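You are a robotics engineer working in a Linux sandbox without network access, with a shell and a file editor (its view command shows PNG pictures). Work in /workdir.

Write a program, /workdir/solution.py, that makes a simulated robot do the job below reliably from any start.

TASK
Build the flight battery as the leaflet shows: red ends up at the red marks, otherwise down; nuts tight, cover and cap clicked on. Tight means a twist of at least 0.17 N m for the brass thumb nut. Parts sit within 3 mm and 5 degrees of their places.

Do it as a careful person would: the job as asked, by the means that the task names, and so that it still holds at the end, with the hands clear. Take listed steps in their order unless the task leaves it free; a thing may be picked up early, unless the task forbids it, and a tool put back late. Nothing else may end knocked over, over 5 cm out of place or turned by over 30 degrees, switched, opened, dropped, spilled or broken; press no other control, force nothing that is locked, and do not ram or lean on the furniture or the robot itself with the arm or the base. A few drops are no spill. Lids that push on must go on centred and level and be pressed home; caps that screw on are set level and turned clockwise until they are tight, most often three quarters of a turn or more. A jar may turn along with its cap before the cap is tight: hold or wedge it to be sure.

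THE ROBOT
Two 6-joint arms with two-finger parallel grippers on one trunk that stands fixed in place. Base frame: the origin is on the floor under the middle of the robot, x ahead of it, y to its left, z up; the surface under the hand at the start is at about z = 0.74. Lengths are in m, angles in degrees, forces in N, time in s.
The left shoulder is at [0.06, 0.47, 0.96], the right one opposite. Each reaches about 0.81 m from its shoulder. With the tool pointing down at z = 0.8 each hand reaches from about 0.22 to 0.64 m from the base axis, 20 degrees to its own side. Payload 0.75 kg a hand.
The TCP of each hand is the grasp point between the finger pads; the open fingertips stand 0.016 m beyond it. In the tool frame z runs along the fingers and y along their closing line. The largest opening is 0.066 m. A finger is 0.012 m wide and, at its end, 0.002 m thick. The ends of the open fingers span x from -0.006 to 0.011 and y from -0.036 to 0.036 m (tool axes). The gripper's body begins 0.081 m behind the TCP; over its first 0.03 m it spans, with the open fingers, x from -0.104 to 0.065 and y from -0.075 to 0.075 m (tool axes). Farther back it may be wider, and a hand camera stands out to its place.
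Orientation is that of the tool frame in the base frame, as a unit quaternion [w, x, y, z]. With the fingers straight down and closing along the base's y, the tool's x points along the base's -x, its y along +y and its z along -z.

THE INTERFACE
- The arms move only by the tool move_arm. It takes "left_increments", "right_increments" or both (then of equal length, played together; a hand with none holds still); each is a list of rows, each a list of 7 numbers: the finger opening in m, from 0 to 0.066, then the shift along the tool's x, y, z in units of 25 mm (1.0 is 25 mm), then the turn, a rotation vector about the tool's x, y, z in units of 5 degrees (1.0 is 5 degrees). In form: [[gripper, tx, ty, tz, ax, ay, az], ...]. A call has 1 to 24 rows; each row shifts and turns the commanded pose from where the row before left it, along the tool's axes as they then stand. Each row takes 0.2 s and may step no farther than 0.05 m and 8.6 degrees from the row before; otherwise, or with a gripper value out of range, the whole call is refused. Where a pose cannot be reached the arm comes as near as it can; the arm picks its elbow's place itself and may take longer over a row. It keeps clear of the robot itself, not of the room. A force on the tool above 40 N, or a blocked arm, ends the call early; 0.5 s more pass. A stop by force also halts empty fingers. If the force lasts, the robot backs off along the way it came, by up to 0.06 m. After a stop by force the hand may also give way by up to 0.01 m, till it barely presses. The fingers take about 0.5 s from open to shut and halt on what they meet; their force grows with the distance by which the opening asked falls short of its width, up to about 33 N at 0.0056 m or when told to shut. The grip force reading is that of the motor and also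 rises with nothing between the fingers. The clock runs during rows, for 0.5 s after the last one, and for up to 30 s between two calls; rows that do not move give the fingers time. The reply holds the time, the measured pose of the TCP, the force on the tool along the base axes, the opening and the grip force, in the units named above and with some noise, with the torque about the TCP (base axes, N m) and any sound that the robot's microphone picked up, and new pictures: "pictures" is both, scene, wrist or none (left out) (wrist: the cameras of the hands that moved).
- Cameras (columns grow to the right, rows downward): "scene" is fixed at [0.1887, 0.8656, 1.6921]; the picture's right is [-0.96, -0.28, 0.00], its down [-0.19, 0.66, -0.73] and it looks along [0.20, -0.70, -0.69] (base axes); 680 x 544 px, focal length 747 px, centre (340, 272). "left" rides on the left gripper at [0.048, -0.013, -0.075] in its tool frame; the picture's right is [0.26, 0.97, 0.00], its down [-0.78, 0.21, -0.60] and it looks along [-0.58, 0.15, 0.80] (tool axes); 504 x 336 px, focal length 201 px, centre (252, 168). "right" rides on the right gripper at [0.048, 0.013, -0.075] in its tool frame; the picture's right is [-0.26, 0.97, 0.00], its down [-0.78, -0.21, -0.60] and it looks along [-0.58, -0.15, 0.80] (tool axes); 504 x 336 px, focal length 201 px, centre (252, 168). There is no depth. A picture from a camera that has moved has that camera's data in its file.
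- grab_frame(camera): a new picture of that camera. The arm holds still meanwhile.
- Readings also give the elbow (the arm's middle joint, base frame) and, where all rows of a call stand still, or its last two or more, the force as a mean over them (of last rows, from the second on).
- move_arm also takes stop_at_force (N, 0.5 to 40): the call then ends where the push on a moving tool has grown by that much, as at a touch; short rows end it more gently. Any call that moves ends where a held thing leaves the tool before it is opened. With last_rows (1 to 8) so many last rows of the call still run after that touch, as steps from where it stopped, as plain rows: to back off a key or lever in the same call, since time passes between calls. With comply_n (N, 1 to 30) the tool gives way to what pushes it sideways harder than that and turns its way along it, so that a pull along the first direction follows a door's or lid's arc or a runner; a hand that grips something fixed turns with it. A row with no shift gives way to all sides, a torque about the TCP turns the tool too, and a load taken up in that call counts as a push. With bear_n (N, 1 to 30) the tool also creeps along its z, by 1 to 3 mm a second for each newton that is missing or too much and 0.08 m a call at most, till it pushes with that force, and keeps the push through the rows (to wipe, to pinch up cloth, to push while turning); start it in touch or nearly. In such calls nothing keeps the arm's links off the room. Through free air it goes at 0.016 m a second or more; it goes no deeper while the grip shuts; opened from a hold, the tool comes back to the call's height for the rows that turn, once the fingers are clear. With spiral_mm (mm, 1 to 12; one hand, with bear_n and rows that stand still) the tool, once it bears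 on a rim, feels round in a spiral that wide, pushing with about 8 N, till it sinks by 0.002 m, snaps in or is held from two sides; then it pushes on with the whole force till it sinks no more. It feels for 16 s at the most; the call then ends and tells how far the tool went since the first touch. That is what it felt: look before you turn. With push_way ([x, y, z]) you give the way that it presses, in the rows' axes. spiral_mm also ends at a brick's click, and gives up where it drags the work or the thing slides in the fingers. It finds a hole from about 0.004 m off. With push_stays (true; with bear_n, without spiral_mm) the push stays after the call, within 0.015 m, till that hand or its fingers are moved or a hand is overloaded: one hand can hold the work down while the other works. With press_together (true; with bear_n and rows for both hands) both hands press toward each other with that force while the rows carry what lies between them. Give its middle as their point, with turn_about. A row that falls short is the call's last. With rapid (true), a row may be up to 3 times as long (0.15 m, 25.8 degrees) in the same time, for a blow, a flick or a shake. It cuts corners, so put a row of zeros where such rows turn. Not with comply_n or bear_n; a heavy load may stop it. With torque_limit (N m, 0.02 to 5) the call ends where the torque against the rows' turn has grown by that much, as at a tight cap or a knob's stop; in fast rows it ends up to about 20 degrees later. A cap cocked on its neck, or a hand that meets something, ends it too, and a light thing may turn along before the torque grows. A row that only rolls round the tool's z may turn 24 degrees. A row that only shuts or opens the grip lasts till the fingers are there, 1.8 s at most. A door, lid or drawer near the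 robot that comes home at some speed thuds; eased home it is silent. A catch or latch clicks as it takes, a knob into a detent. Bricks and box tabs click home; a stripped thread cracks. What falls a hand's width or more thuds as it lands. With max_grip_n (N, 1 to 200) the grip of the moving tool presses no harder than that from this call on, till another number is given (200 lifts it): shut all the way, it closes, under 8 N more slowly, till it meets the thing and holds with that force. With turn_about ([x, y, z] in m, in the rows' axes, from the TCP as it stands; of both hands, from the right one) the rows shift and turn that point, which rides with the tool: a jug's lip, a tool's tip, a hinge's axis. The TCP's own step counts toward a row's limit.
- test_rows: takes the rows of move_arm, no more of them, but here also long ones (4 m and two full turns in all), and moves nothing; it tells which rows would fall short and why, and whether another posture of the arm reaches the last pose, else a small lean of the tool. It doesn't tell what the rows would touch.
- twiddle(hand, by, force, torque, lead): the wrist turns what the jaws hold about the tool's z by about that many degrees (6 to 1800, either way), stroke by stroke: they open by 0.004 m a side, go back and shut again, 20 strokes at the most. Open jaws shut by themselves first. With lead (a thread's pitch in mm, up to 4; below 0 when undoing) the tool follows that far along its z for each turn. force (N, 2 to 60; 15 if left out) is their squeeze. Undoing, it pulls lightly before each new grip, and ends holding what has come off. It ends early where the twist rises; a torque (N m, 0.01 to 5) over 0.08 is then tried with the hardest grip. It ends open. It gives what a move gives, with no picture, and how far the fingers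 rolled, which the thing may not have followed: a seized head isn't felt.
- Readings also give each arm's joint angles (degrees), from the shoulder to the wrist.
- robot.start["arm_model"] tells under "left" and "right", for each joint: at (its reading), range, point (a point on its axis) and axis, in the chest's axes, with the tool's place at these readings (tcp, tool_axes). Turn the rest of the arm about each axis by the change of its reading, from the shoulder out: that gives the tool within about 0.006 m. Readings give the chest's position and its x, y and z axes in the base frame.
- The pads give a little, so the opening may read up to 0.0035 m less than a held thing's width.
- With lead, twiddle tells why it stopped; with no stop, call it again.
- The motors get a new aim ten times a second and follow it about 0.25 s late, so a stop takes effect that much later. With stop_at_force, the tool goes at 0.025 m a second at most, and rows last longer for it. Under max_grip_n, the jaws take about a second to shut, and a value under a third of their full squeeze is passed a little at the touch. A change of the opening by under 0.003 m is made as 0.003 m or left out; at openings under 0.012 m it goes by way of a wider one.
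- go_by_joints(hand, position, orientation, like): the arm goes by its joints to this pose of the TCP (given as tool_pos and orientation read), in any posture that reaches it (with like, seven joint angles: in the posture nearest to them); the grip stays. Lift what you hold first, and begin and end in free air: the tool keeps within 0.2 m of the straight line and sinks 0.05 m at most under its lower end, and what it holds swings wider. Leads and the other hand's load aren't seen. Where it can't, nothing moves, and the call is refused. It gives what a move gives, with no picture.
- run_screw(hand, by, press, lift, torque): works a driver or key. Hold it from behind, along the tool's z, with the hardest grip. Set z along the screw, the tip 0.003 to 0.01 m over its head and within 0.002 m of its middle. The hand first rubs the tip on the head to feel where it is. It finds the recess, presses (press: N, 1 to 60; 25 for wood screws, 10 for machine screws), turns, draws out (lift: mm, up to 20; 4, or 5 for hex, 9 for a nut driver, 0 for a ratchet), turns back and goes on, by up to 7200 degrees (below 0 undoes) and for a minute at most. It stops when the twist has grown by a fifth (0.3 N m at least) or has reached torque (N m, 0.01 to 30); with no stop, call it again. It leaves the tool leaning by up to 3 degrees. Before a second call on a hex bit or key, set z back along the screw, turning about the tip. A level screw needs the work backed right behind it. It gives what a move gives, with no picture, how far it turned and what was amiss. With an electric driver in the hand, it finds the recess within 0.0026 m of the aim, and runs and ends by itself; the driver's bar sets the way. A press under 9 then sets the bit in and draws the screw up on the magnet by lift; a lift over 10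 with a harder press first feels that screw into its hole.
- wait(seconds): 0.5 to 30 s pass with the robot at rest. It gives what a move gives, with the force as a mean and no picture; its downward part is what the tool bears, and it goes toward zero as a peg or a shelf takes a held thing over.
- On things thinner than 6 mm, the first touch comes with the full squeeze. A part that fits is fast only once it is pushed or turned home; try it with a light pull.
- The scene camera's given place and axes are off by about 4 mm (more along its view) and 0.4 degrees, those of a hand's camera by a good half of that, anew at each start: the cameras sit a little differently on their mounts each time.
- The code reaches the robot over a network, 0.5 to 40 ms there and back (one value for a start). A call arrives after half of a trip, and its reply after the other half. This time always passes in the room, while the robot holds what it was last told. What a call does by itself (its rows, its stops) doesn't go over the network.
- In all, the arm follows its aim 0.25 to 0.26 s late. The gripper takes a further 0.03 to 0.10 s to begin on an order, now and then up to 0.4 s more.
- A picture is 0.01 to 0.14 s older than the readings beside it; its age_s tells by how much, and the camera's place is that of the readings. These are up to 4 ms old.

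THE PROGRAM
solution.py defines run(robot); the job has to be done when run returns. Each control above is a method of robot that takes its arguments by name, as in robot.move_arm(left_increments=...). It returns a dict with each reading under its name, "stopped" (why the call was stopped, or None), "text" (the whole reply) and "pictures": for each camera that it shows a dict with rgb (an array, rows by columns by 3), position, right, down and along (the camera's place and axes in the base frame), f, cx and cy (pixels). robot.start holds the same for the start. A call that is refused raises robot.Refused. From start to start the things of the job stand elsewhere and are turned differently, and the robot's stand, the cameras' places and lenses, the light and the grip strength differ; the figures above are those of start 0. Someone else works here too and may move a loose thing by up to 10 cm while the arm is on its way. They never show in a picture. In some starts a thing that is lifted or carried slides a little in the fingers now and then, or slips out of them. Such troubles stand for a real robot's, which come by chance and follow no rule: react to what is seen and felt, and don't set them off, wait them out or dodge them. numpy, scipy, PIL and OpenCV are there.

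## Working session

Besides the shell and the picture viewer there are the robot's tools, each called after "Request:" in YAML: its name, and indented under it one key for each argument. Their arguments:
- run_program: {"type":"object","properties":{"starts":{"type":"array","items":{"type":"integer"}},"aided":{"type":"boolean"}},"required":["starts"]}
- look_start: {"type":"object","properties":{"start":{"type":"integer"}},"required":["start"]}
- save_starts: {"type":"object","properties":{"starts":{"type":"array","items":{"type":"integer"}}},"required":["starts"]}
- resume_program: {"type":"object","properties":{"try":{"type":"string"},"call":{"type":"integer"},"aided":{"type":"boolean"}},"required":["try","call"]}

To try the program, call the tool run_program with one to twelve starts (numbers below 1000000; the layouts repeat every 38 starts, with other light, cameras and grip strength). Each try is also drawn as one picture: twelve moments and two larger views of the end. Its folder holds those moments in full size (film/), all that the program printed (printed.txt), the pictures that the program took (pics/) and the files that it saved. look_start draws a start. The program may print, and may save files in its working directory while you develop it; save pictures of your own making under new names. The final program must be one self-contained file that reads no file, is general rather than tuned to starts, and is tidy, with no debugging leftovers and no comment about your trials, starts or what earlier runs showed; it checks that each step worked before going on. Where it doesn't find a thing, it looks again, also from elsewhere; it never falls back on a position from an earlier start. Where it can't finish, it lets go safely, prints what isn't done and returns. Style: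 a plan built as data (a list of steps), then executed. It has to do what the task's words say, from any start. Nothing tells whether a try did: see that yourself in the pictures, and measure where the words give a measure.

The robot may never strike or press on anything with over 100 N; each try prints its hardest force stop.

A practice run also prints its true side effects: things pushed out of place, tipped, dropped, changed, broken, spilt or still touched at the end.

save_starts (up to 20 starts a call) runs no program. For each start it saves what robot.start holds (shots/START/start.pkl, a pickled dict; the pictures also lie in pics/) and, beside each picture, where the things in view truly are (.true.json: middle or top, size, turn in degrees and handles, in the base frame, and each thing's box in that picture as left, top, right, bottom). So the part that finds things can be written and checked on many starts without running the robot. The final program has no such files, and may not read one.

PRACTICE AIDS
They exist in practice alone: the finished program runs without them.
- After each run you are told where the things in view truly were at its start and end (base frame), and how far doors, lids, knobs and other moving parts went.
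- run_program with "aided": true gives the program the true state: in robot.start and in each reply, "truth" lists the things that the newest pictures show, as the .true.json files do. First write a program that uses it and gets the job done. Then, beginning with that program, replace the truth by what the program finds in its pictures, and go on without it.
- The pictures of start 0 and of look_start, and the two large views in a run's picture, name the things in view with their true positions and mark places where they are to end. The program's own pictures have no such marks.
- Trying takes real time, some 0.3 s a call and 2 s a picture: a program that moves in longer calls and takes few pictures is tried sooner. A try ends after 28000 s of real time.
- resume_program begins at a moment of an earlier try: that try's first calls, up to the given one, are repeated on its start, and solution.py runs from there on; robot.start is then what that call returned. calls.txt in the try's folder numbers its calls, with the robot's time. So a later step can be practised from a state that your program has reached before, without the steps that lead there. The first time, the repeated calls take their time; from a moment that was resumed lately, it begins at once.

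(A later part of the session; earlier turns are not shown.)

```bash
cd /workdir && cat src/i_jobs.py
```

```text
# ------------------------------------------------------------------ the job

# How a part is fitted: by which hand, on what, and the heights in that thing's axes at which it enters its guides,
# is let go, and sits. Its points have to enter; the first leads, lined up as closely as allowed, and is felt in by
# stages (depth, swing). Its left side is tipped down by tilts (degrees) as it enters and as it is let go.
# It comes down this far aside, to pass its neighbours.
Fit = collections.namedtuple("Fit", "side on entry release seat points allowed stages tilts aside",
                             defaults=[(0, 0), 0 * Y])
MIDDLE, ENDS, TIPS = [0 * Y], [63 * Y, -63 * Y], [18 * X, -18 * X]
FITS = {
    "cell": Fit("left", "base", BLOCK_TOP, 25, 3.6, MIDDLE, spread(0.9, (2, 2, 10)), [(2.5, 0)], aside=4 * Y - 3 * X),
    "frame": Fit("left", "base", STUD_TOP, 76, 73.2, ENDS, spread(0.8, (0.6, 1.5, 0.6)), [(2, 0), (9, 1)], (1.6, 0)),
    "link": Fit("right", "frame", 7.5, 4.8, 2.9, MIDDLE + TIPS, spread(1.0, (2, 2, 1.5)), [(2.6, 0)], (-4, -4)),
    "board": Fit("right", "base", STUD_TOP, 92, 90.2, ENDS, spread(0.8, (0.6, 1.5, 0.6)), [(2, 0), (8, 1)], (1.6, 0)),
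    "nut": Fit("right", "base", STUD_TOP, 99, 97.9, MIDDLE, spread(0.8, (1, 1, 10)), [(3.5, 0)]),
    "cover": Fit("right", "base", 106, 37, BLOCK_TOP, MIDDLE + ENDS, spread(1.2, 1), [(6, 0.5)]),
    "cap": Fit("right", "board", 33, 27, 24.3, MIDDLE, spread(0.8, (1.5, 1.5, 10)), [(2, 0)]),
}


class Builder(Handler):
    """The steps of the leaflet."""

    def prepare(self, *_):
        if not self.world.things:
            self.begin()
        self.search(("rack",) + LOOSE)
        self.read_marks()

    def choose(self, arm, kind, target, rise):
        """The loose part of a kind that is best taken to a pose, with the grip and its final pose."""
        def suits(spot):
            merit, hold, _ = self.plan(arm, thing, spot, target, rise)
            return merit > FAIR and self.merit(arm, spot @ hold, GRIPS[family(thing.kind)].opening, 35, thing) > 0.8

        self.find("cover")
        self.find(family(kind))
        for part in self.world.of(kind) if kind in FALLEN else ():
            if not part.placed and (part.shape is FALLEN[kind].shape or tilt_of(part.T) > 20):
                self.upend(part)
        loose = sorted((t for t in self.world.of(kind) if not t.placed), key=lambda t: norm(t.T[:3, 3] - arm.shoulder))
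        loose = [t for t in loose if norm((t.T - target)[:3, 3]) < 40] or loose[:1 if kind.startswith("cell") else 4]
        if not loose:
            raise Trouble(f"no {kind} is found")
        options = [(*self.plan(arm, t, t.T, target, rise), t) for t in loose]
        merit, hold, final, thing = max(options, key=lambda option: option[0])
        self.note("choose", kind, merit)
        if merit < FAIR and self.any_grip(thing)[0] < FAIR:
            self.uncover(thing)
            merit, hold, final = self.plan(arm, thing, thing.T, target, rise)
        if merit < FAIR:
            self.shift(thing, suits)
            merit, hold, final = self.plan(arm, thing, thing.T, target, rise)
        self.note("hold", merit, apply(hold, PAD), tilt_of(hold @ pose(rotation=DOWN)))
        return thing, hold, final

    def observe(self, arm, support, poses):
        """Posts the other hand where it sees the held part enter its place and stays clear of the work."""
        thing = arm.held
        hand = hand_shape(GRIPS[family(thing.kind)].opening)
        busy = [Body("hand", hand, shifted(T @ inverse(thing.rest), z * Z)) for T in poses for z in (15, -25, 60, 105)]
        busy += [Body(thing.kind, thing.shape, shifted(T, z * Z)) for T in poses for z in (0, 40)]
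        self.post(self.other(arm), Body(thing.kind, thing.shape, shifted(poses[0], 12 * Z)), support, busy + [arm])

    def bring(self, kind, x, y):
        """Takes a part and leads it down its guides. Gives the hand and the part's pose by height."""
        world, fit = self.world, FITS[family(kind)]
        arm, support = getattr(self, fit.side), world.of(fit.on)[0]
        tipped, eased = (pose(fit.points[0], about(0, -rad(tilt))) @ pose(-fit.points[0]) for tilt in fit.tilts)
        target = support.T @ flat(x, y, fit.release) @ eased
        thing, hold, final = self.choose(arm, kind, target, max(fit.entry - fit.release + 11, RETREAT))
        yaw = yaw_of(inverse(target) @ final)

        def place(height):
            return support.T @ flat(x, y, height, yaw)

        inside = norm((thing.T - final)[:3, 3]) < 40
        self.take(arm, thing, hold, max(25, inside * ((place(fit.entry) - thing.T)[2, 3] + 12)))
        self.mark("lifted")
        self.travel(arm, shifted(place(fit.entry) @ tipped @ inverse(thing.rest), fit.aside + 24 * Z))
        spots = [(x, y)] + (HOLES[:2] + HOLES[-2:]) * (family(thing.kind) == "cell")
        self.observe(arm, support, [support.T @ flat(*spot, fit.entry, yaw) for spot in spots])
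        marks = [support] + world.of("cover") * (kind == "cap")
        self.insert(arm, lambda: place(fit.entry) @ tipped, lambda: place(fit.release) @ eased, fit, marks)
        return arm, place

    def inspect(self, arm, thing, place):
        """Makes sure that a part which a hand has left sits at place(); one that is not yet fast may stand higher."""
        world, points = self.world, np.array(FITS[family(thing.kind)].points)
        allowed = 2.6 + 3 * Z * (thing.kind in ("nut", "cap") and not thing.clicked)
        doubts = [spread((0.5, 0.5, 1.5), 1)] * (thing.kind != "link") + [spread((2, 2, 6), 4), spread(6, 12)]
        for roll in (None, 0, 40):
            if roll is not None:
                self.behold(arm, apply(place(), thing.shape.middle), 190, roll)
            world.loosen(world.base, spread((0.3, 0.3, 0.02), (0.02, 0.02, 0.15)))
            views = [self.picture(eye) for eye in self.arms]
            for view in views:
                world.sight(view, world.base)
                world.mind_cover(view)
            for doubt in doubts:
                world.put(thing, place(), doubt)
                seen = [world.sight(view, thing) for view in views]
                off = apply(thing.T, points) - apply(place(), points)
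                self.note("seated", thing.kind, seen, *[v.share for v in views], off.ravel(), deg(twist_between(place(), thing.T)[3:]))
                if any(seen):
                    break
            thing.placed = any(seen) and (np.abs(off) < allowed).all() and tilt_of(thing.T) < 4
            if thing.placed:
                return
        if not any(seen) and not thing.clicked:
            world.forget(thing)
        raise Trouble(f"the {thing.kind} does not sit in its place")

    def landed(self, kind, x, y):
        """Whether a part that was left or lost at its place sits there after all."""
        world, fit = self.world, FITS[family(kind)]
        support = world.of(fit.on)[0]

        def place():
            return support.T @ flat(x, y, fit.seat)

        if family(kind) in self.missing() and norm((world.last_seen.get(family(kind), X) - place()[:3, 3])[:2]) < 25:
            world.add(kind, place(), spread(1, 1))
        for thing in world.of(kind):
            if not thing.placed and norm((thing.T - place())[:3, 3]) < 3:
                with contextlib.suppress(Trouble):
                    self.inspect(getattr(self, fit.side), thing, place)
                    return True
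        return False

    def fit(self, kind, x, y):
        if self.landed(kind, x, y):
            return
        arm, place = self.bring(kind, x, y)
        thing, seat = arm.held, FITS[family(kind)].seat
        self.mark("lowered")
        thing.clicked = kind == "cap" and self.press(arm, 20)
        self.let_go(arm, place(seat), spread(0.5, 1))
        self.inspect(arm, thing, lambda: place(seat))

    def fit_cell(self, kind, x, y):
        self.fit(kind + (", red up" if (x, y) in self.marked else ", red down"), x, y)

    def push(self, kind, opening, newtons):
        """Presses on the top of a part with the fingertips. One that is not known to sit right is fitted anew."""
        if not any(thing.placed for thing in self.world.of(kind)):
            self.fit(kind, 0, 0)
        arm, thing = self.right, self.world.of(kind)[0]
        if thing.clicked:
            return
        top = flat(*thing.T[:3, 3] + thing.shape.points[:, 2].max() * Z)
        poses = [top @ holding(0, 0, bearing(arm, top[:3, 3]), lean) for lean in LEANS]
        T = next(T for T in poses if min(ease(arm, T), ease(arm, shifted(T, 25 * Z))) > 0.4)
        self.set_grip(arm, opening)
        self.travel(arm, shifted(T, 25 * Z))
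        self.glide(arm, shifted(T, 5 * Z), 4)
        self.settle(arm, shifted(T, 2 * Z), PAD, spread(2, 3), above=True)
        self.dip(arm, (arm.T - T)[2, 3] + 1)
        self.note("touch", (arm.T - T)[:3, 3])
        thing.clicked = self.press(arm, newtons)
        self.note("after", (arm.T - T)[:3, 3])
        self.glide(arm, shifted(T, 30 * Z), 6)
        if not thing.clicked:
            thing.placed = False
            raise Trouble(f"the {kind} does not click")
        self.inspect(arm, thing, lambda: self.world.of(FITS[kind].on)[0].T @ flat(0, 0, FITS[kind].seat))

    def recover(self):
        """Frees the hands of what they still hold after a step has gone wrong."""
        for arm in self.arms:
            if arm.held:
                self.unload(arm)

    def withdraw(self, *_):
        self.recover()
        for arm in self.arms:
            self.park(arm)

    def give_up(self):
        """Puts down what the hands hold and clears them, as far as that can be done."""
        for arm in self.arms:
            with contextlib.suppress(Trouble, self.robot.Refused):
                if arm.held:
                    self.unload(arm)
                self.park(arm)

    def stroke(self, arm, nut):
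        """The lean, and the bearings from first to last, that give a hand its longest clockwise turn of a nut."""
        T, options, azimuths = flat(*nut.T[:3, 3]), [], range(120, -121, -4)
        for lean in range(20, 46, 5):
            holds = [T @ holding(0, GRIPS["nut"].tip, azimuth, lean) for azimuth in azimuths]
            fits = [arm.joints_for(G)[2] > rad(37) and self.merit(arm, G, 34, 25, nut) > 0.2 for G in holds]
            for good, run in itertools.groupby(zip(fits, azimuths), key=lambda pair: pair[0]):
                bearings = [azimuth for _, azimuth in run]
                if good and len(bearings) > 5:
                    options.append((len(bearings) - lean / 2, lean, bearings))
        if not options:
            raise Trouble("the nut is out of reach")
        return max(options)[1:]

    def gauge(self, arm, nut):
        """The gap between a nut and the board, by a new picture."""
        world, view = self.world, self.picture(arm)
        world.loosen(world.base, spread((0.2, 0.2, 0.02), (0.02, 0.02, 0.1)))
        world.loosen(nut, spread((0.3, 0.3, 1), 0.3))
        for thing, least in ((world.base, 0.6), (world.of("board")[0], 0.6), (nut, 0.5)):
            world.sight(view, thing, least)
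        self.note("gauge", view.share, apply(inverse(world.base.T), nut.T[:3, 3]), apply(inverse(world.base.T), world.of("board")[0].T[:3, 3]))
        return (nut.T - world.base.T)[2, 3] - BOARD_TOP

    def screw(self, gap, x, y):
        """Turns a nut down, stroke by stroke, till it has this gap to the board or, with None, till it is tight."""
        arm = self.left if y > 0 else self.right
        nut = min(self.world.of("nut"), key=lambda t: norm(t.T[:3, 3] - apply(self.world.base.T, (x, y, BOARD_TOP))))
        self.make_way(arm)
        lean, bearings = self.stroke(arm, nut)
        advance = PITCH * np.ptp(bearings) / 360
        self.note("stroke", lean, bearings[0], bearings[-1])

        def tool(azimuth, rise):
            return flat(*nut.T[:3, 3] + rise * Z) @ holding(0, GRIPS["nut"].tip, azimuth, lean)

        def swing(start, end, rise, **options):
            steps = np.linspace(start, end, int(abs(end - start) / 7) + 2)[1:]
            return self.follow(arm, [arm.joints_for(tool(azimuth, rise)) for azimuth in steps], **options)

        def turn_once(limit):
            """Makes one stroke. Tells whether the twist rose to the limit."""
            self.settle(arm, tool(bearings[0], 0.5), PAD, spread((2.5, 2.5, 3.2), 3))
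            self.set_grip(arm, 0)
            if arm.opening < GRIPS["nut"].width - 5:
                raise Trouble("the fingers missed the nut")
            reply = swing(bearings[0], bearings[-1], 0, torque_limit=limit)
            azimuth = deg(np.arctan2(arm.T[1, 2], arm.T[0, 2]))
            self.note("turned", azimuth, arm.opening, reply["stopped"], reply[arm.side + "_wrist_torque"], deg(arm.q - arm.aim), [x for x in reply['text'].split('\n') if not x.startswith(('left', 'right', 'chest', 'time', 'stopped'))])
            self.set_grip(arm, 35)
            swing(azimuth, bearings[0], 1)
            return "torque" in (reply["stopped"] or "") or reply[arm.side + "_wrist_torque"][2] > limit + 0.1

        self.set_grip(arm, 35)
        for _ in range(10):
            self.travel(arm, tool(bearings[0], 25))
            self.gauge(arm, nut)
            self.glide(arm, tool(bearings[0], 0), 4)
            left = self.gauge(arm, nut) - (gap or 0)
            strokes = 5 if gap is None else int(np.clip(round(left / advance), 0, 5))
            tight = any(turn_once(TIGHT) for _ in range(strokes))
            if tight and not turn_once(HOME):
                turn_once(HOME)
            self.glide(arm, shifted(arm.T, 25 * Z), 6)
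            nut.rest = shifted(nut.rest, -np.clip(left, 0, strokes * advance) * Z)
            if strokes < 5 or tight and self.gauge(arm, nut) < 1.8:
                return
        raise Trouble("the nut does not get tight")


PITCH, TIGHT, HOME = 1.0, 0.25, 0.35
Step = collections.namedtuple("Step", "name skill kind x y")
PLAN = [
    Step("finding the parts", Builder.prepare, None, 0, 0),
    *[Step(f"cell {k + 1}", Builder.fit_cell, "cell", *hole) for k, hole in enumerate(HOLES)],
    Step("link frame", Builder.fit, "frame", 0, 0),
    *[Step(f"copper link {k + 1}", Builder.fit, "link", 0, y) for k, y in enumerate(COLUMNS[::-1])],
    Step("balance board", Builder.fit, "board", 0, 0),
    Step("left thumb nut", Builder.fit, "nut", 0, STUDS[1]),
    Step("right thumb nut", Builder.fit, "nut", 0, STUDS[0]),
    Step("running the right nut down", Builder.screw, 1.2, 0, STUDS[0]),
    Step("tightening the left nut", Builder.screw, None, 0, STUDS[1]),
    Step("tightening the right nut", Builder.screw, None, 0, STUDS[0]),
    Step("cover", Builder.fit, "cover", 0, 0),
    Step("clicking the cover on", Builder.push, "cover", 34, 28),
    Step("cap", Builder.fit, "cap", 0, 0),
    Step("clicking the cap on", Builder.push, "cap", 6, 26),
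    Step("clearing the hands", Builder.withdraw, None, 0, 0),
]


def execute(builder, plan):
    """Does the steps in their order, each with a few attempts. Gives those that are left undone."""
    for k, step in enumerate(plan):
        for _ in range(6):
            try:
                builder.recover()
                step.skill(builder, *step[2:])
                builder.mark(step.name)
                break
            except (Trouble, builder.robot.Refused) as trouble:
                print(f"{step.name}: {trouble}")
                builder.note("TROUBLE", step.name, trouble)
        else:
            return plan[k:]
    return []
```

```bash
cd /workdir && cat src/g_look.py; cat upics.py; ls runs/067_start270; cat runs/067_start270/printed.txt; tail -50 runs/067_start270/calls.txt | cut -c1-200
```

```text
# ------------------------------------------------------------------- looking

NEEDED = {"base": 1, "rack": 1, "cell": 8, "cover": 1, "board": 1, "frame": 1, "link": 4, "nut": 2, "cap": 1}
LOOSE = ("cover", "board", "frame", "link", "nut", "cap")
TALL = ("base", "rack", "cell", "cover", "leaflet")


def bearing(arm, point):
    return deg(np.arctan2(point[1] - arm.shoulder[1], point[0] - arm.shoulder[0]))


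def aimed(arm, point, distance, axes, ahead=20.0):
    """Tool pose with these axes whose camera has the point at this distance, clear of the fingers."""
    eye = arm.lens[:3, 3]
    return pose(point - axes @ (eye + unit(np.array([ahead, 0, 30]) - eye) * distance), axes)


class Watcher(Mover):
    """Takes pictures and finds the parts."""

    def picture(self, arm):
        shot = self.robot.grab_frame(camera=arm.side)["pictures"][arm.side]
        arm.view = self.world.view(arm, shot)
        return arm.view

    def behold(self, arm, point, distance, roll=0.0, floor=0.0, leans=(0, 10, 20, 30, 40)):
        """Brings a hand's camera to where it looks down on a point, and takes a picture."""
        self.open(arm)
        options = []
        for lean, swing, more in itertools.product(leans, (0, -20, 20), (0, 40, 80)):
            T = aimed(arm, point, distance + more, leaning(bearing(arm, point) + swing, lean, roll))
            if ease(arm, T) > 0.2 and T[2, 3] > floor:
                options.append((lean / 10 + abs(swing) / 15 + more / 25 - 2 * ease(arm, T), T))
        for _, T in sorted(options, key=lambda option: option[0]):
            if self.room(arm, T, without=[self.other(arm)], enough=25) >= 25:
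                self.travel(arm, T)
                return self.picture(arm)
        raise Trouble("no place to look from")

    def scan(self, view):
        """Learns from the known things in a picture and adds the missing ones that it shows."""
        world = self.world
        for thing in list(world.things):
            others = world.bodies(thing)
            bare = view.bare(thing, others) if norm(thing.T[:3, 3] - view.eye) < 430 else 0
            if bare > 0.5 and world.sight(view, thing, 0.7) is False:
                if bare > 0.85 and thing.kind in LOOSE and not thing.placed and view.likeness(thing, others) < 0.4:
                    self.note("forget", thing.kind, thing.T[:3, 3])
                    world.forget(thing)
        world.mind_cover(view)
        for kind in self.missing():
            bounds = (230, 800), (world.middle - TABLE_SIDE - 10, world.middle + TABLE_SIDE + 10)
            if kind == "base" or world.of("cell" if kind == "cell" else "base"):
                shape = rack_shape(SLOTS) if kind == "rack" else SHAPES[kind]
                for probe, stance in world.spot(view, kind, bounds, shape):
                    if kind in self.missing() and norm(probe.T[:3, 3] - view.eye) < 430:
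                        world.adopt(view, probe, stance)
        self.name_cells(view)
        if world.things:
            world.find_leaflet(view)

    def missing(self):
        return [kind for kind, count in NEEDED.items() if len(self.world.of(kind)) < count]

    def begin(self):
        """Finds the fingers in each hand's picture, and the base with each hand."""
        for arm in self.arms:
            arm.view = self.world.view(arm, self.robot.start["pictures"][arm.side])
            self.world.sight(arm.view, arm)
            arm.blind = cv2.dilate(arm.view.silhouette([arm]), np.ones((31, 31), np.uint8))
        for arm in self.arms[::-1]:
            self.park(self.other(arm))
            for x, y in ((570, -20), (520, 50), (600, -90)):
                self.scan(self.behold(arm, np.array([x, y, TABLE]), 250, 0, 895))
                if self.world.things:
                    break
        if not self.world.things:
            raise Trouble("the base is not found")

    def read_marks(self):
        """Finds the holes of the base that have a red mark."""
        world, base, red = self.world, self.world.base, {}
        for distance, roll in ((190, 0), (210, 30), (210, -30), (240, 60), (240, -60)):
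            view = self.behold(self.right, apply(base.T, BLOCK_TOP * Z), distance, roll, 870)
            for x, y in HOLES if world.sight(view, base, 0.5) else ():
                points = apply(base.T, [(np.sign(x) * 26.5, y + along, BLOCK_TOP + 0.3) for along in range(-5, 6)])
                pixels = view.project(points)
                shown = view.inside(pixels) & view.open_to(points, world.bodies(), 2)
                shown[shown] = self.right.blind[tuple(pixels[shown].astype(int).T[::-1])] == 0
                if shown.sum() > 4:
                    colour = np.median(view.sample(pixels[shown]), axis=0)
                    red[x, y] = colour[0] > 1.4 * colour[1]
                    self.note("mark", x, y, colour)
            if len(red) == len(HOLES) and sum(red.values()) == len(HOLES) / 2:
                self.marked = [hole for hole in HOLES if red[hole]]
                base.shape = base_shape(self.marked)
                return
        raise Trouble("the red marks cannot be made out")

    def stands(self, arm):
        """Poses from which a hand can look the table over."""
        places = itertools.product(range(300, 760, 45), range(-480, 481, 60), (860, 900))
        poses = [pose(p, leaning(bearing(arm, p), lean, roll)) for p in places
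                 for lean, roll in itertools.product((0, 18, 36), (-60, -30, 0, 30, 60)) if arm.sign * p[1] > -70]
        return [T for T in poses if ease(arm, T) > 0.3]

    def shown(self, arm, T, points, screens=()):
        """Which points a hand at T has in its picture, near enough to make a small part out."""
        view = copy.copy(arm.view)
        view.T = T @ arm.lens
        way, pixels = points - view.eye, view.project(points)
        shown = view.inside(pixels, 25) & (-way[:, 2] > 0.0026 * (way ** 2).sum(1))
        shown[shown] = arm.blind[tuple(pixels[shown].astype(int).T[::-1])] == 0
        shown[shown] = view.open_to(points[shown], screens)
        return shown

    def search(self, kinds, near=None):
        """Looks, the most promising view first, till these kinds of parts are found. Tells whether they are."""
        across = self.world.middle + np.arange(-TABLE_SIDE, TABLE_SIDE, 18)
        points = np.array(list(itertools.product(range(320 if near is None else 266, 770, 18), across, [TABLE + 6])))
        chance = np.ones(len(points)) if near is None else 0.02 + np.exp(-0.5 * (norm(points - near, axis=1) / 70) ** 2)
        stands = [(arm, T, self.shown(arm, T, points)) for arm in self.arms for T in self.stands(arm)]
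        for _ in range(26):
            if not set(kinds) & set(self.missing()):
                return True
            screens = [b for b in self.world.bodies() if b.kind.startswith(TALL)]
            for body in screens:
                chance[np.min([s.distance(apply(inverse(body.T), points)) for s in body.shape.solids], axis=0) < 15] = 0
            stands.sort(key=lambda stand: -chance @ stand[2])
            stands[:150] = [(arm, T, self.shown(arm, T, points, screens)) for arm, T, _ in stands[:150]]
            for arm, T, shown in sorted(stands[:150], key=lambda stand: -chance @ stand[2]):
                floor = 850 if {"rack", "cover"}.isdisjoint(self.missing()) else 890
                if T[2, 3] > floor and self.room(arm, T, without=[self.other(arm)], enough=25) >= 25:
                    break
            chance[shown] *= 0.2
            with contextlib.suppress(Trouble):
                self.open(arm)
                self.make_way(arm)
                self.travel(arm, T)
                self.scan(self.picture(arm))
                self.note("look", arm.side, T[:3, 3], shown.sum(), self.missing())
        return not set(kinds) & set(self.missing())

    def open(self, arm):
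        if arm.asked < 66 and not arm.held:
            self.set_grip(arm, 66)

    def make_way(self, arm):
        if self.other(arm).sign * self.other(arm).T[1, 3] < 150:
            self.park(self.other(arm))

    def end_up(self, view, cell):
        """The kind of a standing cell by the colour of its upper end, or None if the picture leaves that open."""
        seen, _, points = view.surface(cell, self.world.bodies(cell))
        band = seen[(points[:, 2] > 60) & (norm(points[:, :2], axis=1) > 6)]
        red, teal = np.sum(band[:, 0] > 1.5 * band[:, 1]), np.sum(band[:, 1] > 1.2 * band[:, 0])
        self.note("ends", len(band), red, teal)
        if len(band) > 15 and red > 0.45 * len(band):
            return "cell, red up"
        return "cell, red down" if len(band) > 15 and red < 0.12 * len(band) and teal > 0.25 * len(band) else None

    def name_cells(self, view):
        """Tells new cells apart by their upper ends. One that lies flat counts as of the kind that is short."""
        world = self.world
        for cell in [t for t in world.things if t.kind == "cell"]:
            kind = self.end_up(view, cell)
            if kind and tilt_of(cell.T) > 45 and len(world.of(kind)) >= len(HOLES) / 2:
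                kind = "cell, red down" if kind == "cell, red up" else "cell, red up"
                world.put(cell, cell.T @ pose(70 * Z, about(0, np.pi)), spread((2, 2, 0.2), (0.1, 0.1, 3)))
            cell.become(kind or "cell")
            if not (kind and world.sight(view, cell, 0.5)):
                world.things.remove(cell)
            self.note(cell.kind, view.share)

    def find_cells(self):
        """Looks for the missing cells in the slots of the rack."""
        world = self.world
        for attempt, roll in enumerate((0, 30, -30, 60, -60)):
            self.find("rack")
            rack = world.of("rack")[0]
            view = self.behold(self.left, rack.T[:3, 3] + 40 * Z, 190 + 10 * attempt, roll, 860)
            if world.sight(view, rack, 0.6 if world.of("cell") else 0.67):
                rack.shape = SHAPES["rack"]
                for T in (rack.T @ flat(x, y, 6) for x, y in SLOTS):
                    if all(norm((cell.T - T)[:2, 3]) > 15 for cell in world.of("cell")):
                        world.add("cell", T, spread((1.5, 1.5, 0.5), (0.5, 0.5, 1)))
                self.name_cells(view)
            elif not world.of("cell"):
                world.forget(rack)
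                self.scan(view)
            if "cell" not in self.missing():
                return

    def find(self, kind):
        """Looks for the parts of a kind that are missing, first where one was last seen."""
        if kind == "cell" and kind in self.missing():
            self.find_cells()
        if kind in self.missing():
            self.search([kind], self.world.last_seen.get(kind))
        if kind in self.missing():
            self.world.dropped.add(kind)
        if not self.world.of(kind):
            raise Trouble(f"no {kind} is found")

    def examine(self, thing):
        """Finds out, by close views from above and aslant, how a fallen part rests. Gives it anew."""
        world, kind, middle = self.world, thing.kind, apply(thing.T, thing.shape.middle)
        views = [self.behold(self.right, middle, 150, leans=leans) for leans in ((30, 40, 50), (0, 10, 20, 30, 40))]
        world.forget(thing)
        options = []
        for tilt, favour in FALLEN[kind].tilts.items():
            fits = [world.trial(view, kind, FALLEN[kind].shape, middle[:2], tumbled(kind, tilt)) for view in views]
            options.append((np.mean([share for share, _ in fits]) + favour, tilt, fits[-1][1]))
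            self.note("stance", tilt, *[float(share) for share, _ in fits], end=" | ")
        _, tilt, probe = max(options, key=lambda option: option[0])
        self.note("rests", tilt, probe.T[:3, 3], probe.T[:3, 2])
        thing = world.adopt(views[-1], probe, tumbled(kind, tilt))
        if not thing:
            raise Trouble(f"the {kind} is not where it was")
        return thing

    def post(self, observer, body, support, hands):
        """Puts the idle hand's camera where it sees a body over its support, out of the working hand's way.

        The first of the hands is the working one as it holds that body; the others are further poses of it.
        """
        self.open(observer)
        worker = self.other(observer)
        point = apply(body.T, body.shape.middle * (1, 1, 0))
        others = self.world.bodies(*self.arms, worker.held)
        across = unit(point - apply(hands[0].T, worker.lens[:3, 3]))
        azimuth = bearing(observer, point)
        stands = [(-ahead / 100, aimed(observer, point, distance, leaning(azimuth + swing, lean), ahead))
                  for swing, lean, ahead, distance in itertools.product(
                      range(-60, 61, 20), range(15, 66, 10), (27, -15, -45), (160, 190, 220, 260, 310))]
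        options = []
        for cost, T in stands + [(-1.5, observer.T)]:
            ray = point - apply(T, observer.lens[:3, 3])
            if ease(observer, T) > 0.25 and -0.78 < unit(ray)[2] < -0.2:
                options.append((cost + norm(ray) / 60 + 3 * (unit(ray) @ across) ** 2 - ease(observer, T), T))
        view = copy.copy(observer.view)
        for least, (_, T) in itertools.product((0.6, 0.3), sorted(options, key=lambda option: option[0])):
            hand = Body("hand", observer.shape, T)
            view.T = T @ observer.lens
            if (lowest(hand) > TABLE + 35 and clearance(hand, hands + others, 22) >= 22
                    and view.bare(body, others + [hand, hands[0]]) > least
                    and view.bare(support, [hand, hands[0], body]) > least - 0.15):
                self.note("post", T[:3, 3], view.eye, view.bare(body, others + [hand, hands[0]]), view.bare(support, [hand, hands[0], body]))
                with contextlib.suppress(Trouble):
                    return None if T is observer.T else self.travel(observer, T, aside=False)
        self.park(observer)
"""Montage of an unaided try's own pictures, by call number: upics.py RUN cols scale call[:x0,y0,x1,y1]..."""
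import sys,glob,os,cv2,numpy as np
def table(run):
    grabs=[int(l.split()[0]) for l in open(f'runs/{run}/calls.txt') if 'grab_frame' in l]
    pics=sorted((p for p in glob.glob(f'runs/{run}/pics/*.png') if not os.path.basename(p).startswith('000')),key=lambda p:int(os.path.basename(p).split('_')[0]))
    return dict(zip(grabs,pics)),len(grabs),len(pics)
def load(p,box=None,scale=1,label=''):
    im=cv2.imread(p); im=(255*(im/255)**.75).astype('u1')[::-1,::-1]
    if box: x0,y0,x1,y1=box; im=im[y0:y1,x0:x1]
    im=cv2.resize(im,None,fx=scale,fy=scale,interpolation=cv2.INTER_CUBIC); cv2.putText(im,label,(4,14),0,.5,(0,255,255)); return im
def sheet(ims,cols,out='v/m.png'):
    h=max(i.shape[0] for i in ims); w=max(i.shape[1] for i in ims)
    S=np.zeros((h*((len(ims)+cols-1)//cols),w*cols,3),'u1')
    for k,i in enumerate(ims): S[k//cols*h:k//cols*h+i.shape[0],k%cols*w:k%cols*w+i.shape[1]]=i
    cv2.imwrite(out,S)
if __name__=='__main__':
    run,cols,scale=sys.argv[1],int(sys.argv[2]),float(sys.argv[3]); T,a,b=table(run); print(a,b)
    ims=[]
    for n in sys.argv[4:]:
        n,*box=n.split(':'); p=T[int(n)]
        ims.append(load(p,list(map(int,box[0].split(','))) if box else None,scale,n+os.path.basename(p).split('_')[1][:-4]))
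    sheet(ims,cols)
calls.txt
film
film.png
pics
printed.txt
solution.py
link frame: the frame is not where it was
link frame: the frame is not seen in the hand
link frame: no grip suits the frame
link frame: no grip suits the frame
link frame: no grip suits the frame
link frame: no grip suits the frame
Not done: link frame, copper link 1, copper link 2, copper link 3, copper link 4, balance board, left thumb nut, right thumb nut, running the right nut down, tightening the left nut, tightening the right nut, cover, clicking the cover on, cap, clicking the cap on, clearing the hands
291 479.2 s move_arm
292 481.2 s move_arm
293 481.2 s grab_frame
294 481.2 s grab_frame
295 482.9 s move_arm
296 482.9 s grab_frame
297 482.9 s grab_frame
298 485.0 s move_arm
299 486.3 s move_arm
300 487.4 s move_arm
301 489.4 s move_arm
302 489.4 s grab_frame
303 489.4 s grab_frame
304 493.2 s move_arm
305 496.4 s move_arm
306 499.3 s move_arm
307 499.3 s grab_frame
308 501.6 s move_arm
309 506.3 s move_arm
310 508.3 s move_arm
311 508.3 s grab_frame
312 510.8 s move_arm
313 510.8 s grab_frame
314 513.7 s move_arm
315 517.2 s move_arm
316 517.2 s grab_frame
317 518.5 s move_arm
318 518.5 s grab_frame
319 519.8 s move_arm
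320 520.9 s move_arm
321 522.6 s move_arm
322 523.7 s move_arm
323 524.8 s move_arm
324 525.9 s move_arm
325 527.0 s move_arm
326 528.2 s move_arm
327 528.2 s grab_frame
328 529.4 s move_arm
329 530.5 s move_arm
330 530.6 s grab_frame
331 530.6 s grab_frame
332 537.0 s move_arm
333 537.7 s go_by_joints
334 540.9 s move_arm
335 542.2 s move_arm
336 543.5 s move_arm
337 544.8 s move_arm
338 545.7 s move_arm
339 547.6 s move_arm
340 576.0 s move_arm
```

```bash
cd /workdir && python3 upics.py 067_start270 3 0.9 307 311 313 316 318 327 330 331 && cp v/m.png v/m270.png; ls runs/067_start270/film; ls runs/067_start270/pics | tail -5
```

```text
110 110
00_0s.png
01_29s.png
02_54s.png
03_84s.png
04_112s.png
05_142s.png
06_179s.png
07_226s.png
08_284s.png
09_377s.png
10_475s.png
11_576s.png
371_left.png
374_left.json
374_left.png
375_right.json
375_right.png
```

View /workdir/v/m270.png

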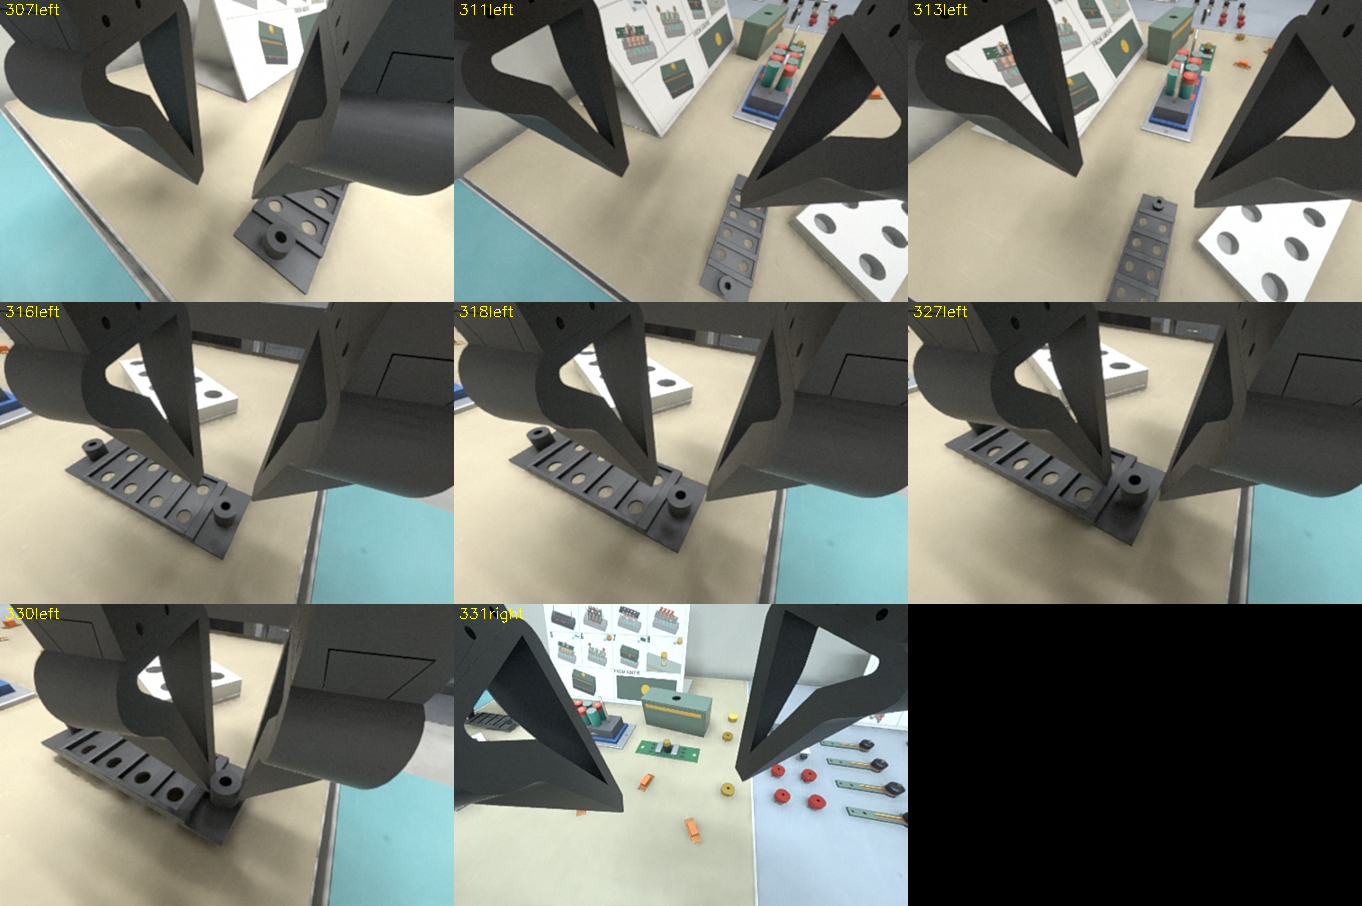

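View /workdir/runs/067_start270/film.png

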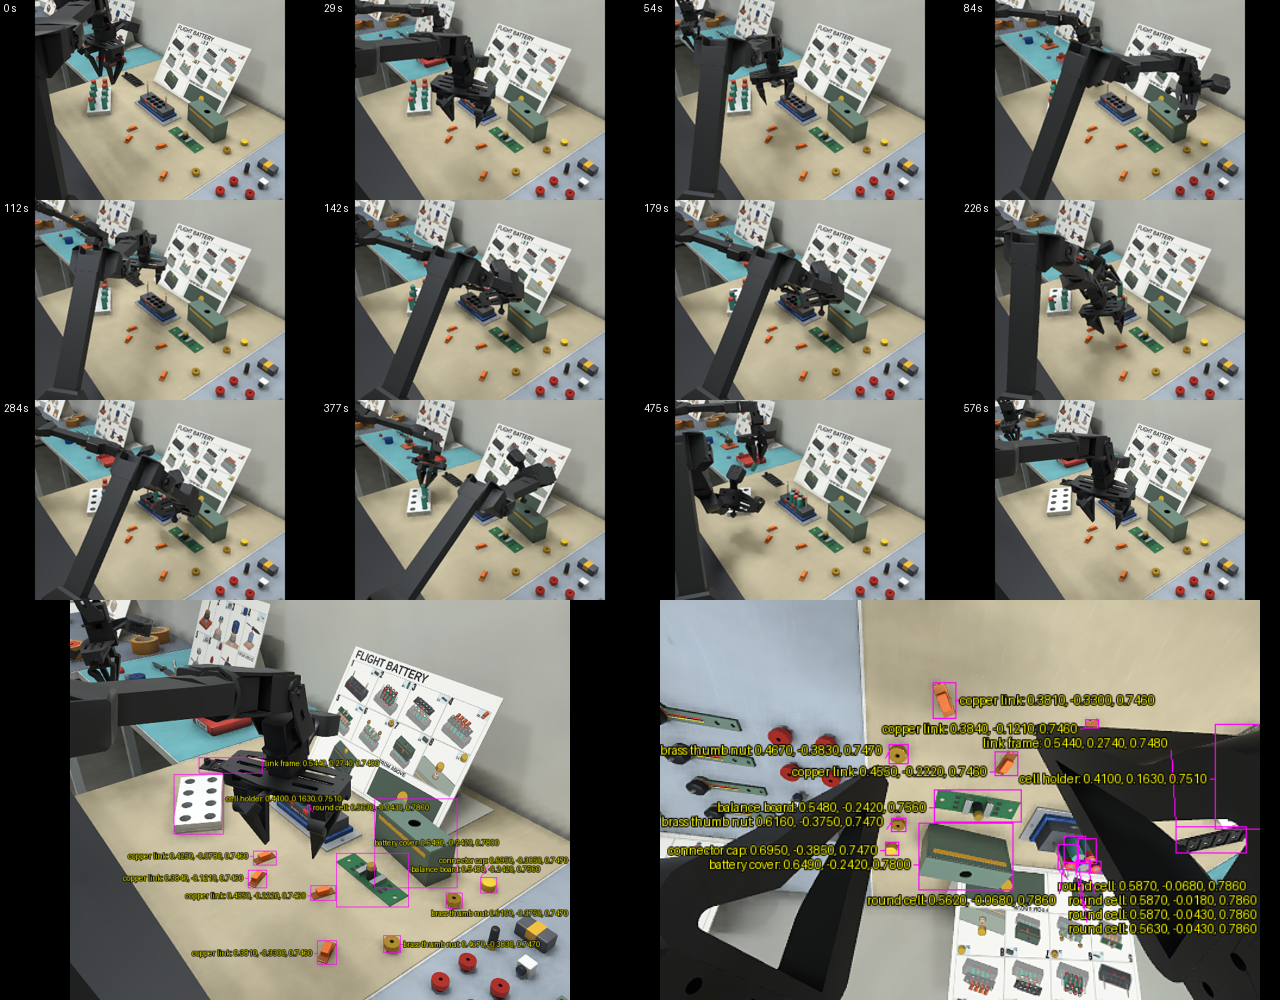

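```bash
cd /workdir && cat near.py; cat lib/off.py; cat full.py; cat build.sh; cat moved2.py; cat src/d_arm.py
```

```text
exec(open('/workdir/lib/off.py').read())
B=state('062_start258',325); arm=B.right; W=B.world; Mover.note=lambda *a,**k:None
links=sorted(W.of('link'),key=lambda t:norm(t.T[:3,3]-arm.shoulder)); link=links[0]
for t in links[1:]: W.things.remove(t)
fit=FITS['link']; target=W.of('frame')[0].T@flat(0,37.5,fit.release)@pose(rotation=about(0,rad(4)))
for y in (-20,-100,-212,-320,-400):
    row=[]
    for x in (245,265,294,320,345):
        s=''
        for yaw in (-38,-22,0,35):
            link.rest=flat(x,y,TABLE,yaw)
            m=B.plan(arm,link,link.T,target,32)[0]
            if m>FAIR: s+='D'
            else:
                m,a,h=B.any_grip(link)
                def suits(spot):
                    merit, hold, _ = B.plan(arm, link, spot, target, 32)
                    return merit > FAIR and B.merit(arm, spot @ hold, 27, 35, link) > 0.8
                spot=next(filter(suits,itertools.islice(B.free_spots(a,link,h),120)),None)
                s+='-' if m<0 else '?' if spot is None else 's' if a is arm else 'l'
        row.append('%d %s'%(x,s))
    print(y,*row)

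exec(open('/workdir/lib/replay.py').read())
class R:
    start=None
    class Refused(Exception): pass
def state(run,call): return load_state(Builder,R(),run,call)
def getlog(run):
    return pickle.load(open(glob.glob('/workdir/runs/%s/log.pkl'%run)[0],'rb'))
class Feed:
    """Replays a log's readings, whatever is asked."""
    class Refused(Exception): pass
    def __init__(s,start): s.start=start
def fresh(run):
    start,L=getlog(run); B=Builder(Feed(start))
    for arm in B.arms:
        arm.view=B.world.view(arm,start['pictures'][arm.side]); B.world.sight(arm.view,arm)
    return B,L
def feed(B,l):
    if l['name']=='grab_frame':
        arm=getattr(B,l['args']['camera']); arm.view=B.world.view(arm,l['o']['pictures'][arm.side]); return arm.view
    for arm in B.arms:
        before=arm.T; arm.read(l['o']); tw=twist_between(before,arm.T); B.world.drift(arm,0.5+norm(tw[:3])+150*norm(tw[3:]))
def truth(o):
    t=o.get('truth') or []
    if isinstance(t,dict): t=[x for v in t.values() for x in (v['things'] if isinstance(v,dict) else v)]
    return t
class End(BaseException): pass
class Tape:
    """Replays a log call by call; ends at a given call or where the program asks for something else."""
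    class Refused(Exception): pass
    def __init__(s,run,upto=None): s.start,s.L=getlog(run); s.k=0; s.upto=upto or len(s.L)
    def __getattr__(s,name):
        def f(**k):
            if s.k>=s.upto: raise End('end at %d'%s.k)
            l=s.L[s.k]
            if l['name']!=name or (name=='grab_frame' and l['args']!=k): raise End('diverged at %d: %s for %s'%(s.k,name,l['name']))
            s.k+=1; LOG.append(None); return l['o']
        return f
def tape(run,upto=None,resume=None,plan=None):
    global FIRST
    LOG.clear(); FIRST=0
    r=Tape(run,upto)
    if resume:
        B=load_state(Builder,R(),run,resume); B.robot=r; r.k=resume
        for a in B.arms: a.read([l for l in r.L[:resume] if l['name']!='grab_frame'][-1]['o'])
    else: B=Builder(r)
    Builder.mark=lambda *a:None
    try: execute(B,plan or PLAN)
    except End as e: print(e)
    return B
def run(robot): main(robot, None, lambda B: do(B, PLAN))
#!/bin/sh
cd /workdir; cat src/[a-y]_*.py dev_head.py jobs.py $1 > solution.py; python3 -m py_compile solution.py
def work(B):
    W, arm = B.world, B.right
    links = sorted(W.of('link'), key=lambda t: t.T[0, 3])
    for link, (x, y, yaw) in zip(links, ((294, -212, -21), (262, -320, 30), (265, -110, 8))):
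        spot, was = flat(x, y, TABLE, yaw), link.T[:3, 3].copy()
        hold = max((holding(0, 6, 0, lean) for lean in (-20, -10, 0, 10, 20)), key=lambda h: min(B.merit(arm, T @ h, 27, 35, link) for T in (spot, link.T)))
        B.take(arm, link, hold, 8); B.watch(arm, [], 1.0); B.set_down(arm, spot, 8)
    B.park(arm)
    for link in links[:3]: link.taken = None
    for link in links[:2]: W.forget(link)
    W.last_seen['link'] = np.array([355., -279, TABLE])
    B.mark('moved')
    do(B, PLAN[[s.name for s in PLAN].index('copper link 1'):][:4])
def run(robot): main(robot, ('062_start258', 325), work)


# ---------------------------------------------------------------------- arms

UPPER_ARM, FOREARM, HAND = np.array([59.5, 0, 300]), 300.0, 199.8
LOWEST, HIGHEST = rad([-170, -100, 19, -170, 8, -170]), rad([170, 72, 165, 170, 120, 170])
STIFFNESS = np.array([43, 265, 227, 10, 37, 10.4])
DOWN, PAD = np.diag([-1.0, 1, -1]), np.array([4.0, 0, 12])

# The robot keeps the core of each hand (tool axes) ahead of this x or over this z, clear of its own deck.
CORE = np.array([(0, 0, -13)] + [(x, y, z) for x, y in ((14, 0), (0, 28), (0, -28)) for z in range(-46, -201, -22)])
DECK = np.array([221.0, 842.0])


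def leaning(azimuth, lean, roll=0.0):
    """Tool axes: fingers down, leaning out toward the azimuth, rolled about their own axis (degrees)."""
    return about(2, rad(azimuth)) @ about(1, -rad(lean)) @ DOWN @ about(2, rad(roll))


class Linkage:
    """The joints of one arm: waist, shoulder, elbow, forearm roll, wrist pitch, wrist roll."""

    def __init__(self, shoulder):
        self.shoulder = np.array(shoulder, float)

    def chain(self, q):
        """Tool pose, joint axes and a point on each axis."""
        waist = about(2, q[0])
        fore = waist @ about(1, q[1] + q[2])
        rolled = fore @ about(2, q[3])
        tool = rolled @ about(1, q[4]) @ about(2, q[5])
        elbow = self.shoulder + waist @ about(1, q[1]) @ UPPER_ARM
        wrist = elbow + FOREARM * fore[:, 2]
        axes = np.array([Z, waist[:, 1], waist[:, 1], fore[:, 2], rolled[:, 1], tool[:, 2]])
        return pose(wrist + HAND * tool[:, 2], tool), axes, np.array([self.shoulder] * 2 + [elbow] + [wrist] * 3)

    def solve(self, T):
        """Joint angles for a tool pose; beyond its reach the arm is stretched toward it."""
        x, y, z = T[:3, 3] - HAND * T[:3, 2] - self.shoulder
        upper, offset = norm(UPPER_ARM), np.arctan2(UPPER_ARM[0], UPPER_ARM[2])
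        bend = np.arccos(np.clip((x * x + y * y + z * z - upper ** 2 - FOREARM ** 2) / (2 * upper * FOREARM), -1, 1))
        waist = np.arctan2(y, x)
        lift = np.arctan2(np.hypot(x, y), z) - np.arctan2(FOREARM * np.sin(bend), upper + FOREARM * np.cos(bend))
        M = (about(2, waist) @ about(1, lift + bend)).T @ T[:3, :3]
        return np.array([waist, lift - offset, bend + offset, np.arctan2(M[1, 2], M[0, 2]),
                         np.arccos(np.clip(M[2, 2], -1, 1)), np.arctan2(M[2, 1], -M[2, 0])])

    @staticmethod
    def spare(q):
        """Degrees left to the nearest joint limit."""
        return deg(min((q - LOWEST).min(), (HIGHEST - q).min()))


class Arm(Linkage):
    """An arm: its readings, its command, and the estimate of where its tool and camera truly are.

    Its errors are six joint offsets, a twist of the camera on its mount, and a small twist of the tool.
    """
    kind = "hand"
    DOUBT = np.r_[rad([1, 1.5, 2, 2, 3, 3]), spread(2.5, 0.3), spread(0.5, 0.15)]

    def __init__(self, side, start):
        self.side, self.sign = side, 1 if side == "left" else -1
        super().__init__((60, 470 * self.sign, 960))
        self.error, self.held, self.gain = np.zeros(18), None, np.ones(3)
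        self.read(start)
        self.mount = inverse(self.chain(self.q)[0]) @ View(start["pictures"][side]).T
        self.aim, self.stale, self.asked = self.neutral(self.q)[0], np.inf, 66.0

    def read(self, reply):
        w, x, y, z = reply[self.side + "_orientation"]
        axes = Rotation.from_quat([x, y, z, w]).as_matrix()
        self.q = self.solve(pose(1000 * np.array(reply[self.side + "_tool_pos"]), axes))
        self.opening = 1000 * reply[self.side + "_grip_width"]
        self.force = np.array(reply[self.side + "_force"])
        self.shape = hand_shape(round(2 * max(self.opening, 0)) / 2)
        self.correct(0.0)

    def neutral(self, q):
        """The command that holds the joints at q against their sag, and the play that friction leaves each."""
        T, axes, _ = self.chain(q)
        out, levers = norm((apply(T, (0, 0, -HAND)) - self.shoulder)[:2]), axes[3:5] @ np.cross(Z, T[:3, 2])
        load = 0.0 if self.held is None else WEIGHTS.get(family(self.held.kind), 0.0)
        sag = rad([0, 0.0027 * out + 0.2 * load, 0.55 + 0.2 * load, *(0.28 + 0.3 * load) * levers, 0])
        return q - sag, rad([0.28, 0.0016 * out, 0.3, 0.12, 0.15, 0.4])

    @property
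    def strain(self):
        """How far the command lies under the one that would hold the tool still."""
        return (self.chain(self.neutral(self.q)[0])[0] - self.chain(self.aim)[0])[2, 3]

    def correct(self, change):
        self.error = self.error + change
        self.T = self.tool_at(self.q)

    def tool_at(self, q):
        return nudged(self.chain(q + self.error[:6])[0], self.error[12:])

    def joints_for(self, T):
        """The readings at which the tool truly stands at T."""
        return self.solve(nudged(T, -self.error[12:])) - self.error[:6]

    def over(self, T, height):
        """The readings from which a move of the shoulder alone brings the tool down by this height to T."""
        return self.joints_for(T) - np.eye(6)[1] * height / norm((T[:3, 3] - self.shoulder)[:2])

    def load_at(self, T):
        """What the hand holds, as a list of bodies, if the tool stood at T."""
        return [] if self.held is None else [Body(self.held.kind, self.held.shape, T @ self.held.rest)]

    def jacobian(self, point):
        """The twist about a point that each joint makes."""
        _, axes, pivots = self.chain(self.q + self.error[:6])
        return np.c_[np.cross(axes, point - pivots), axes].T

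    @property
    def lens(self):
        return nudged(self.mount, self.error[6:12])

    @property
    def camera(self):
        return self.T @ self.lens

    def motion(self, size):
        """How the tool's pose depends on the unknowns, as a twist about the origin."""
        M = np.zeros((6, size))
        M[:, self.rows] = np.c_[self.jacobian(np.zeros(3)), np.zeros((6, 6)), twist_at(self.T[:3, 3])]
        return M

    def camera_motion(self, size):
        M = self.motion(size)
        M[:, self.rows][:, 6:12] = twist_at(self.camera[:3, 3], self.T[:3, :3])
        return M
```

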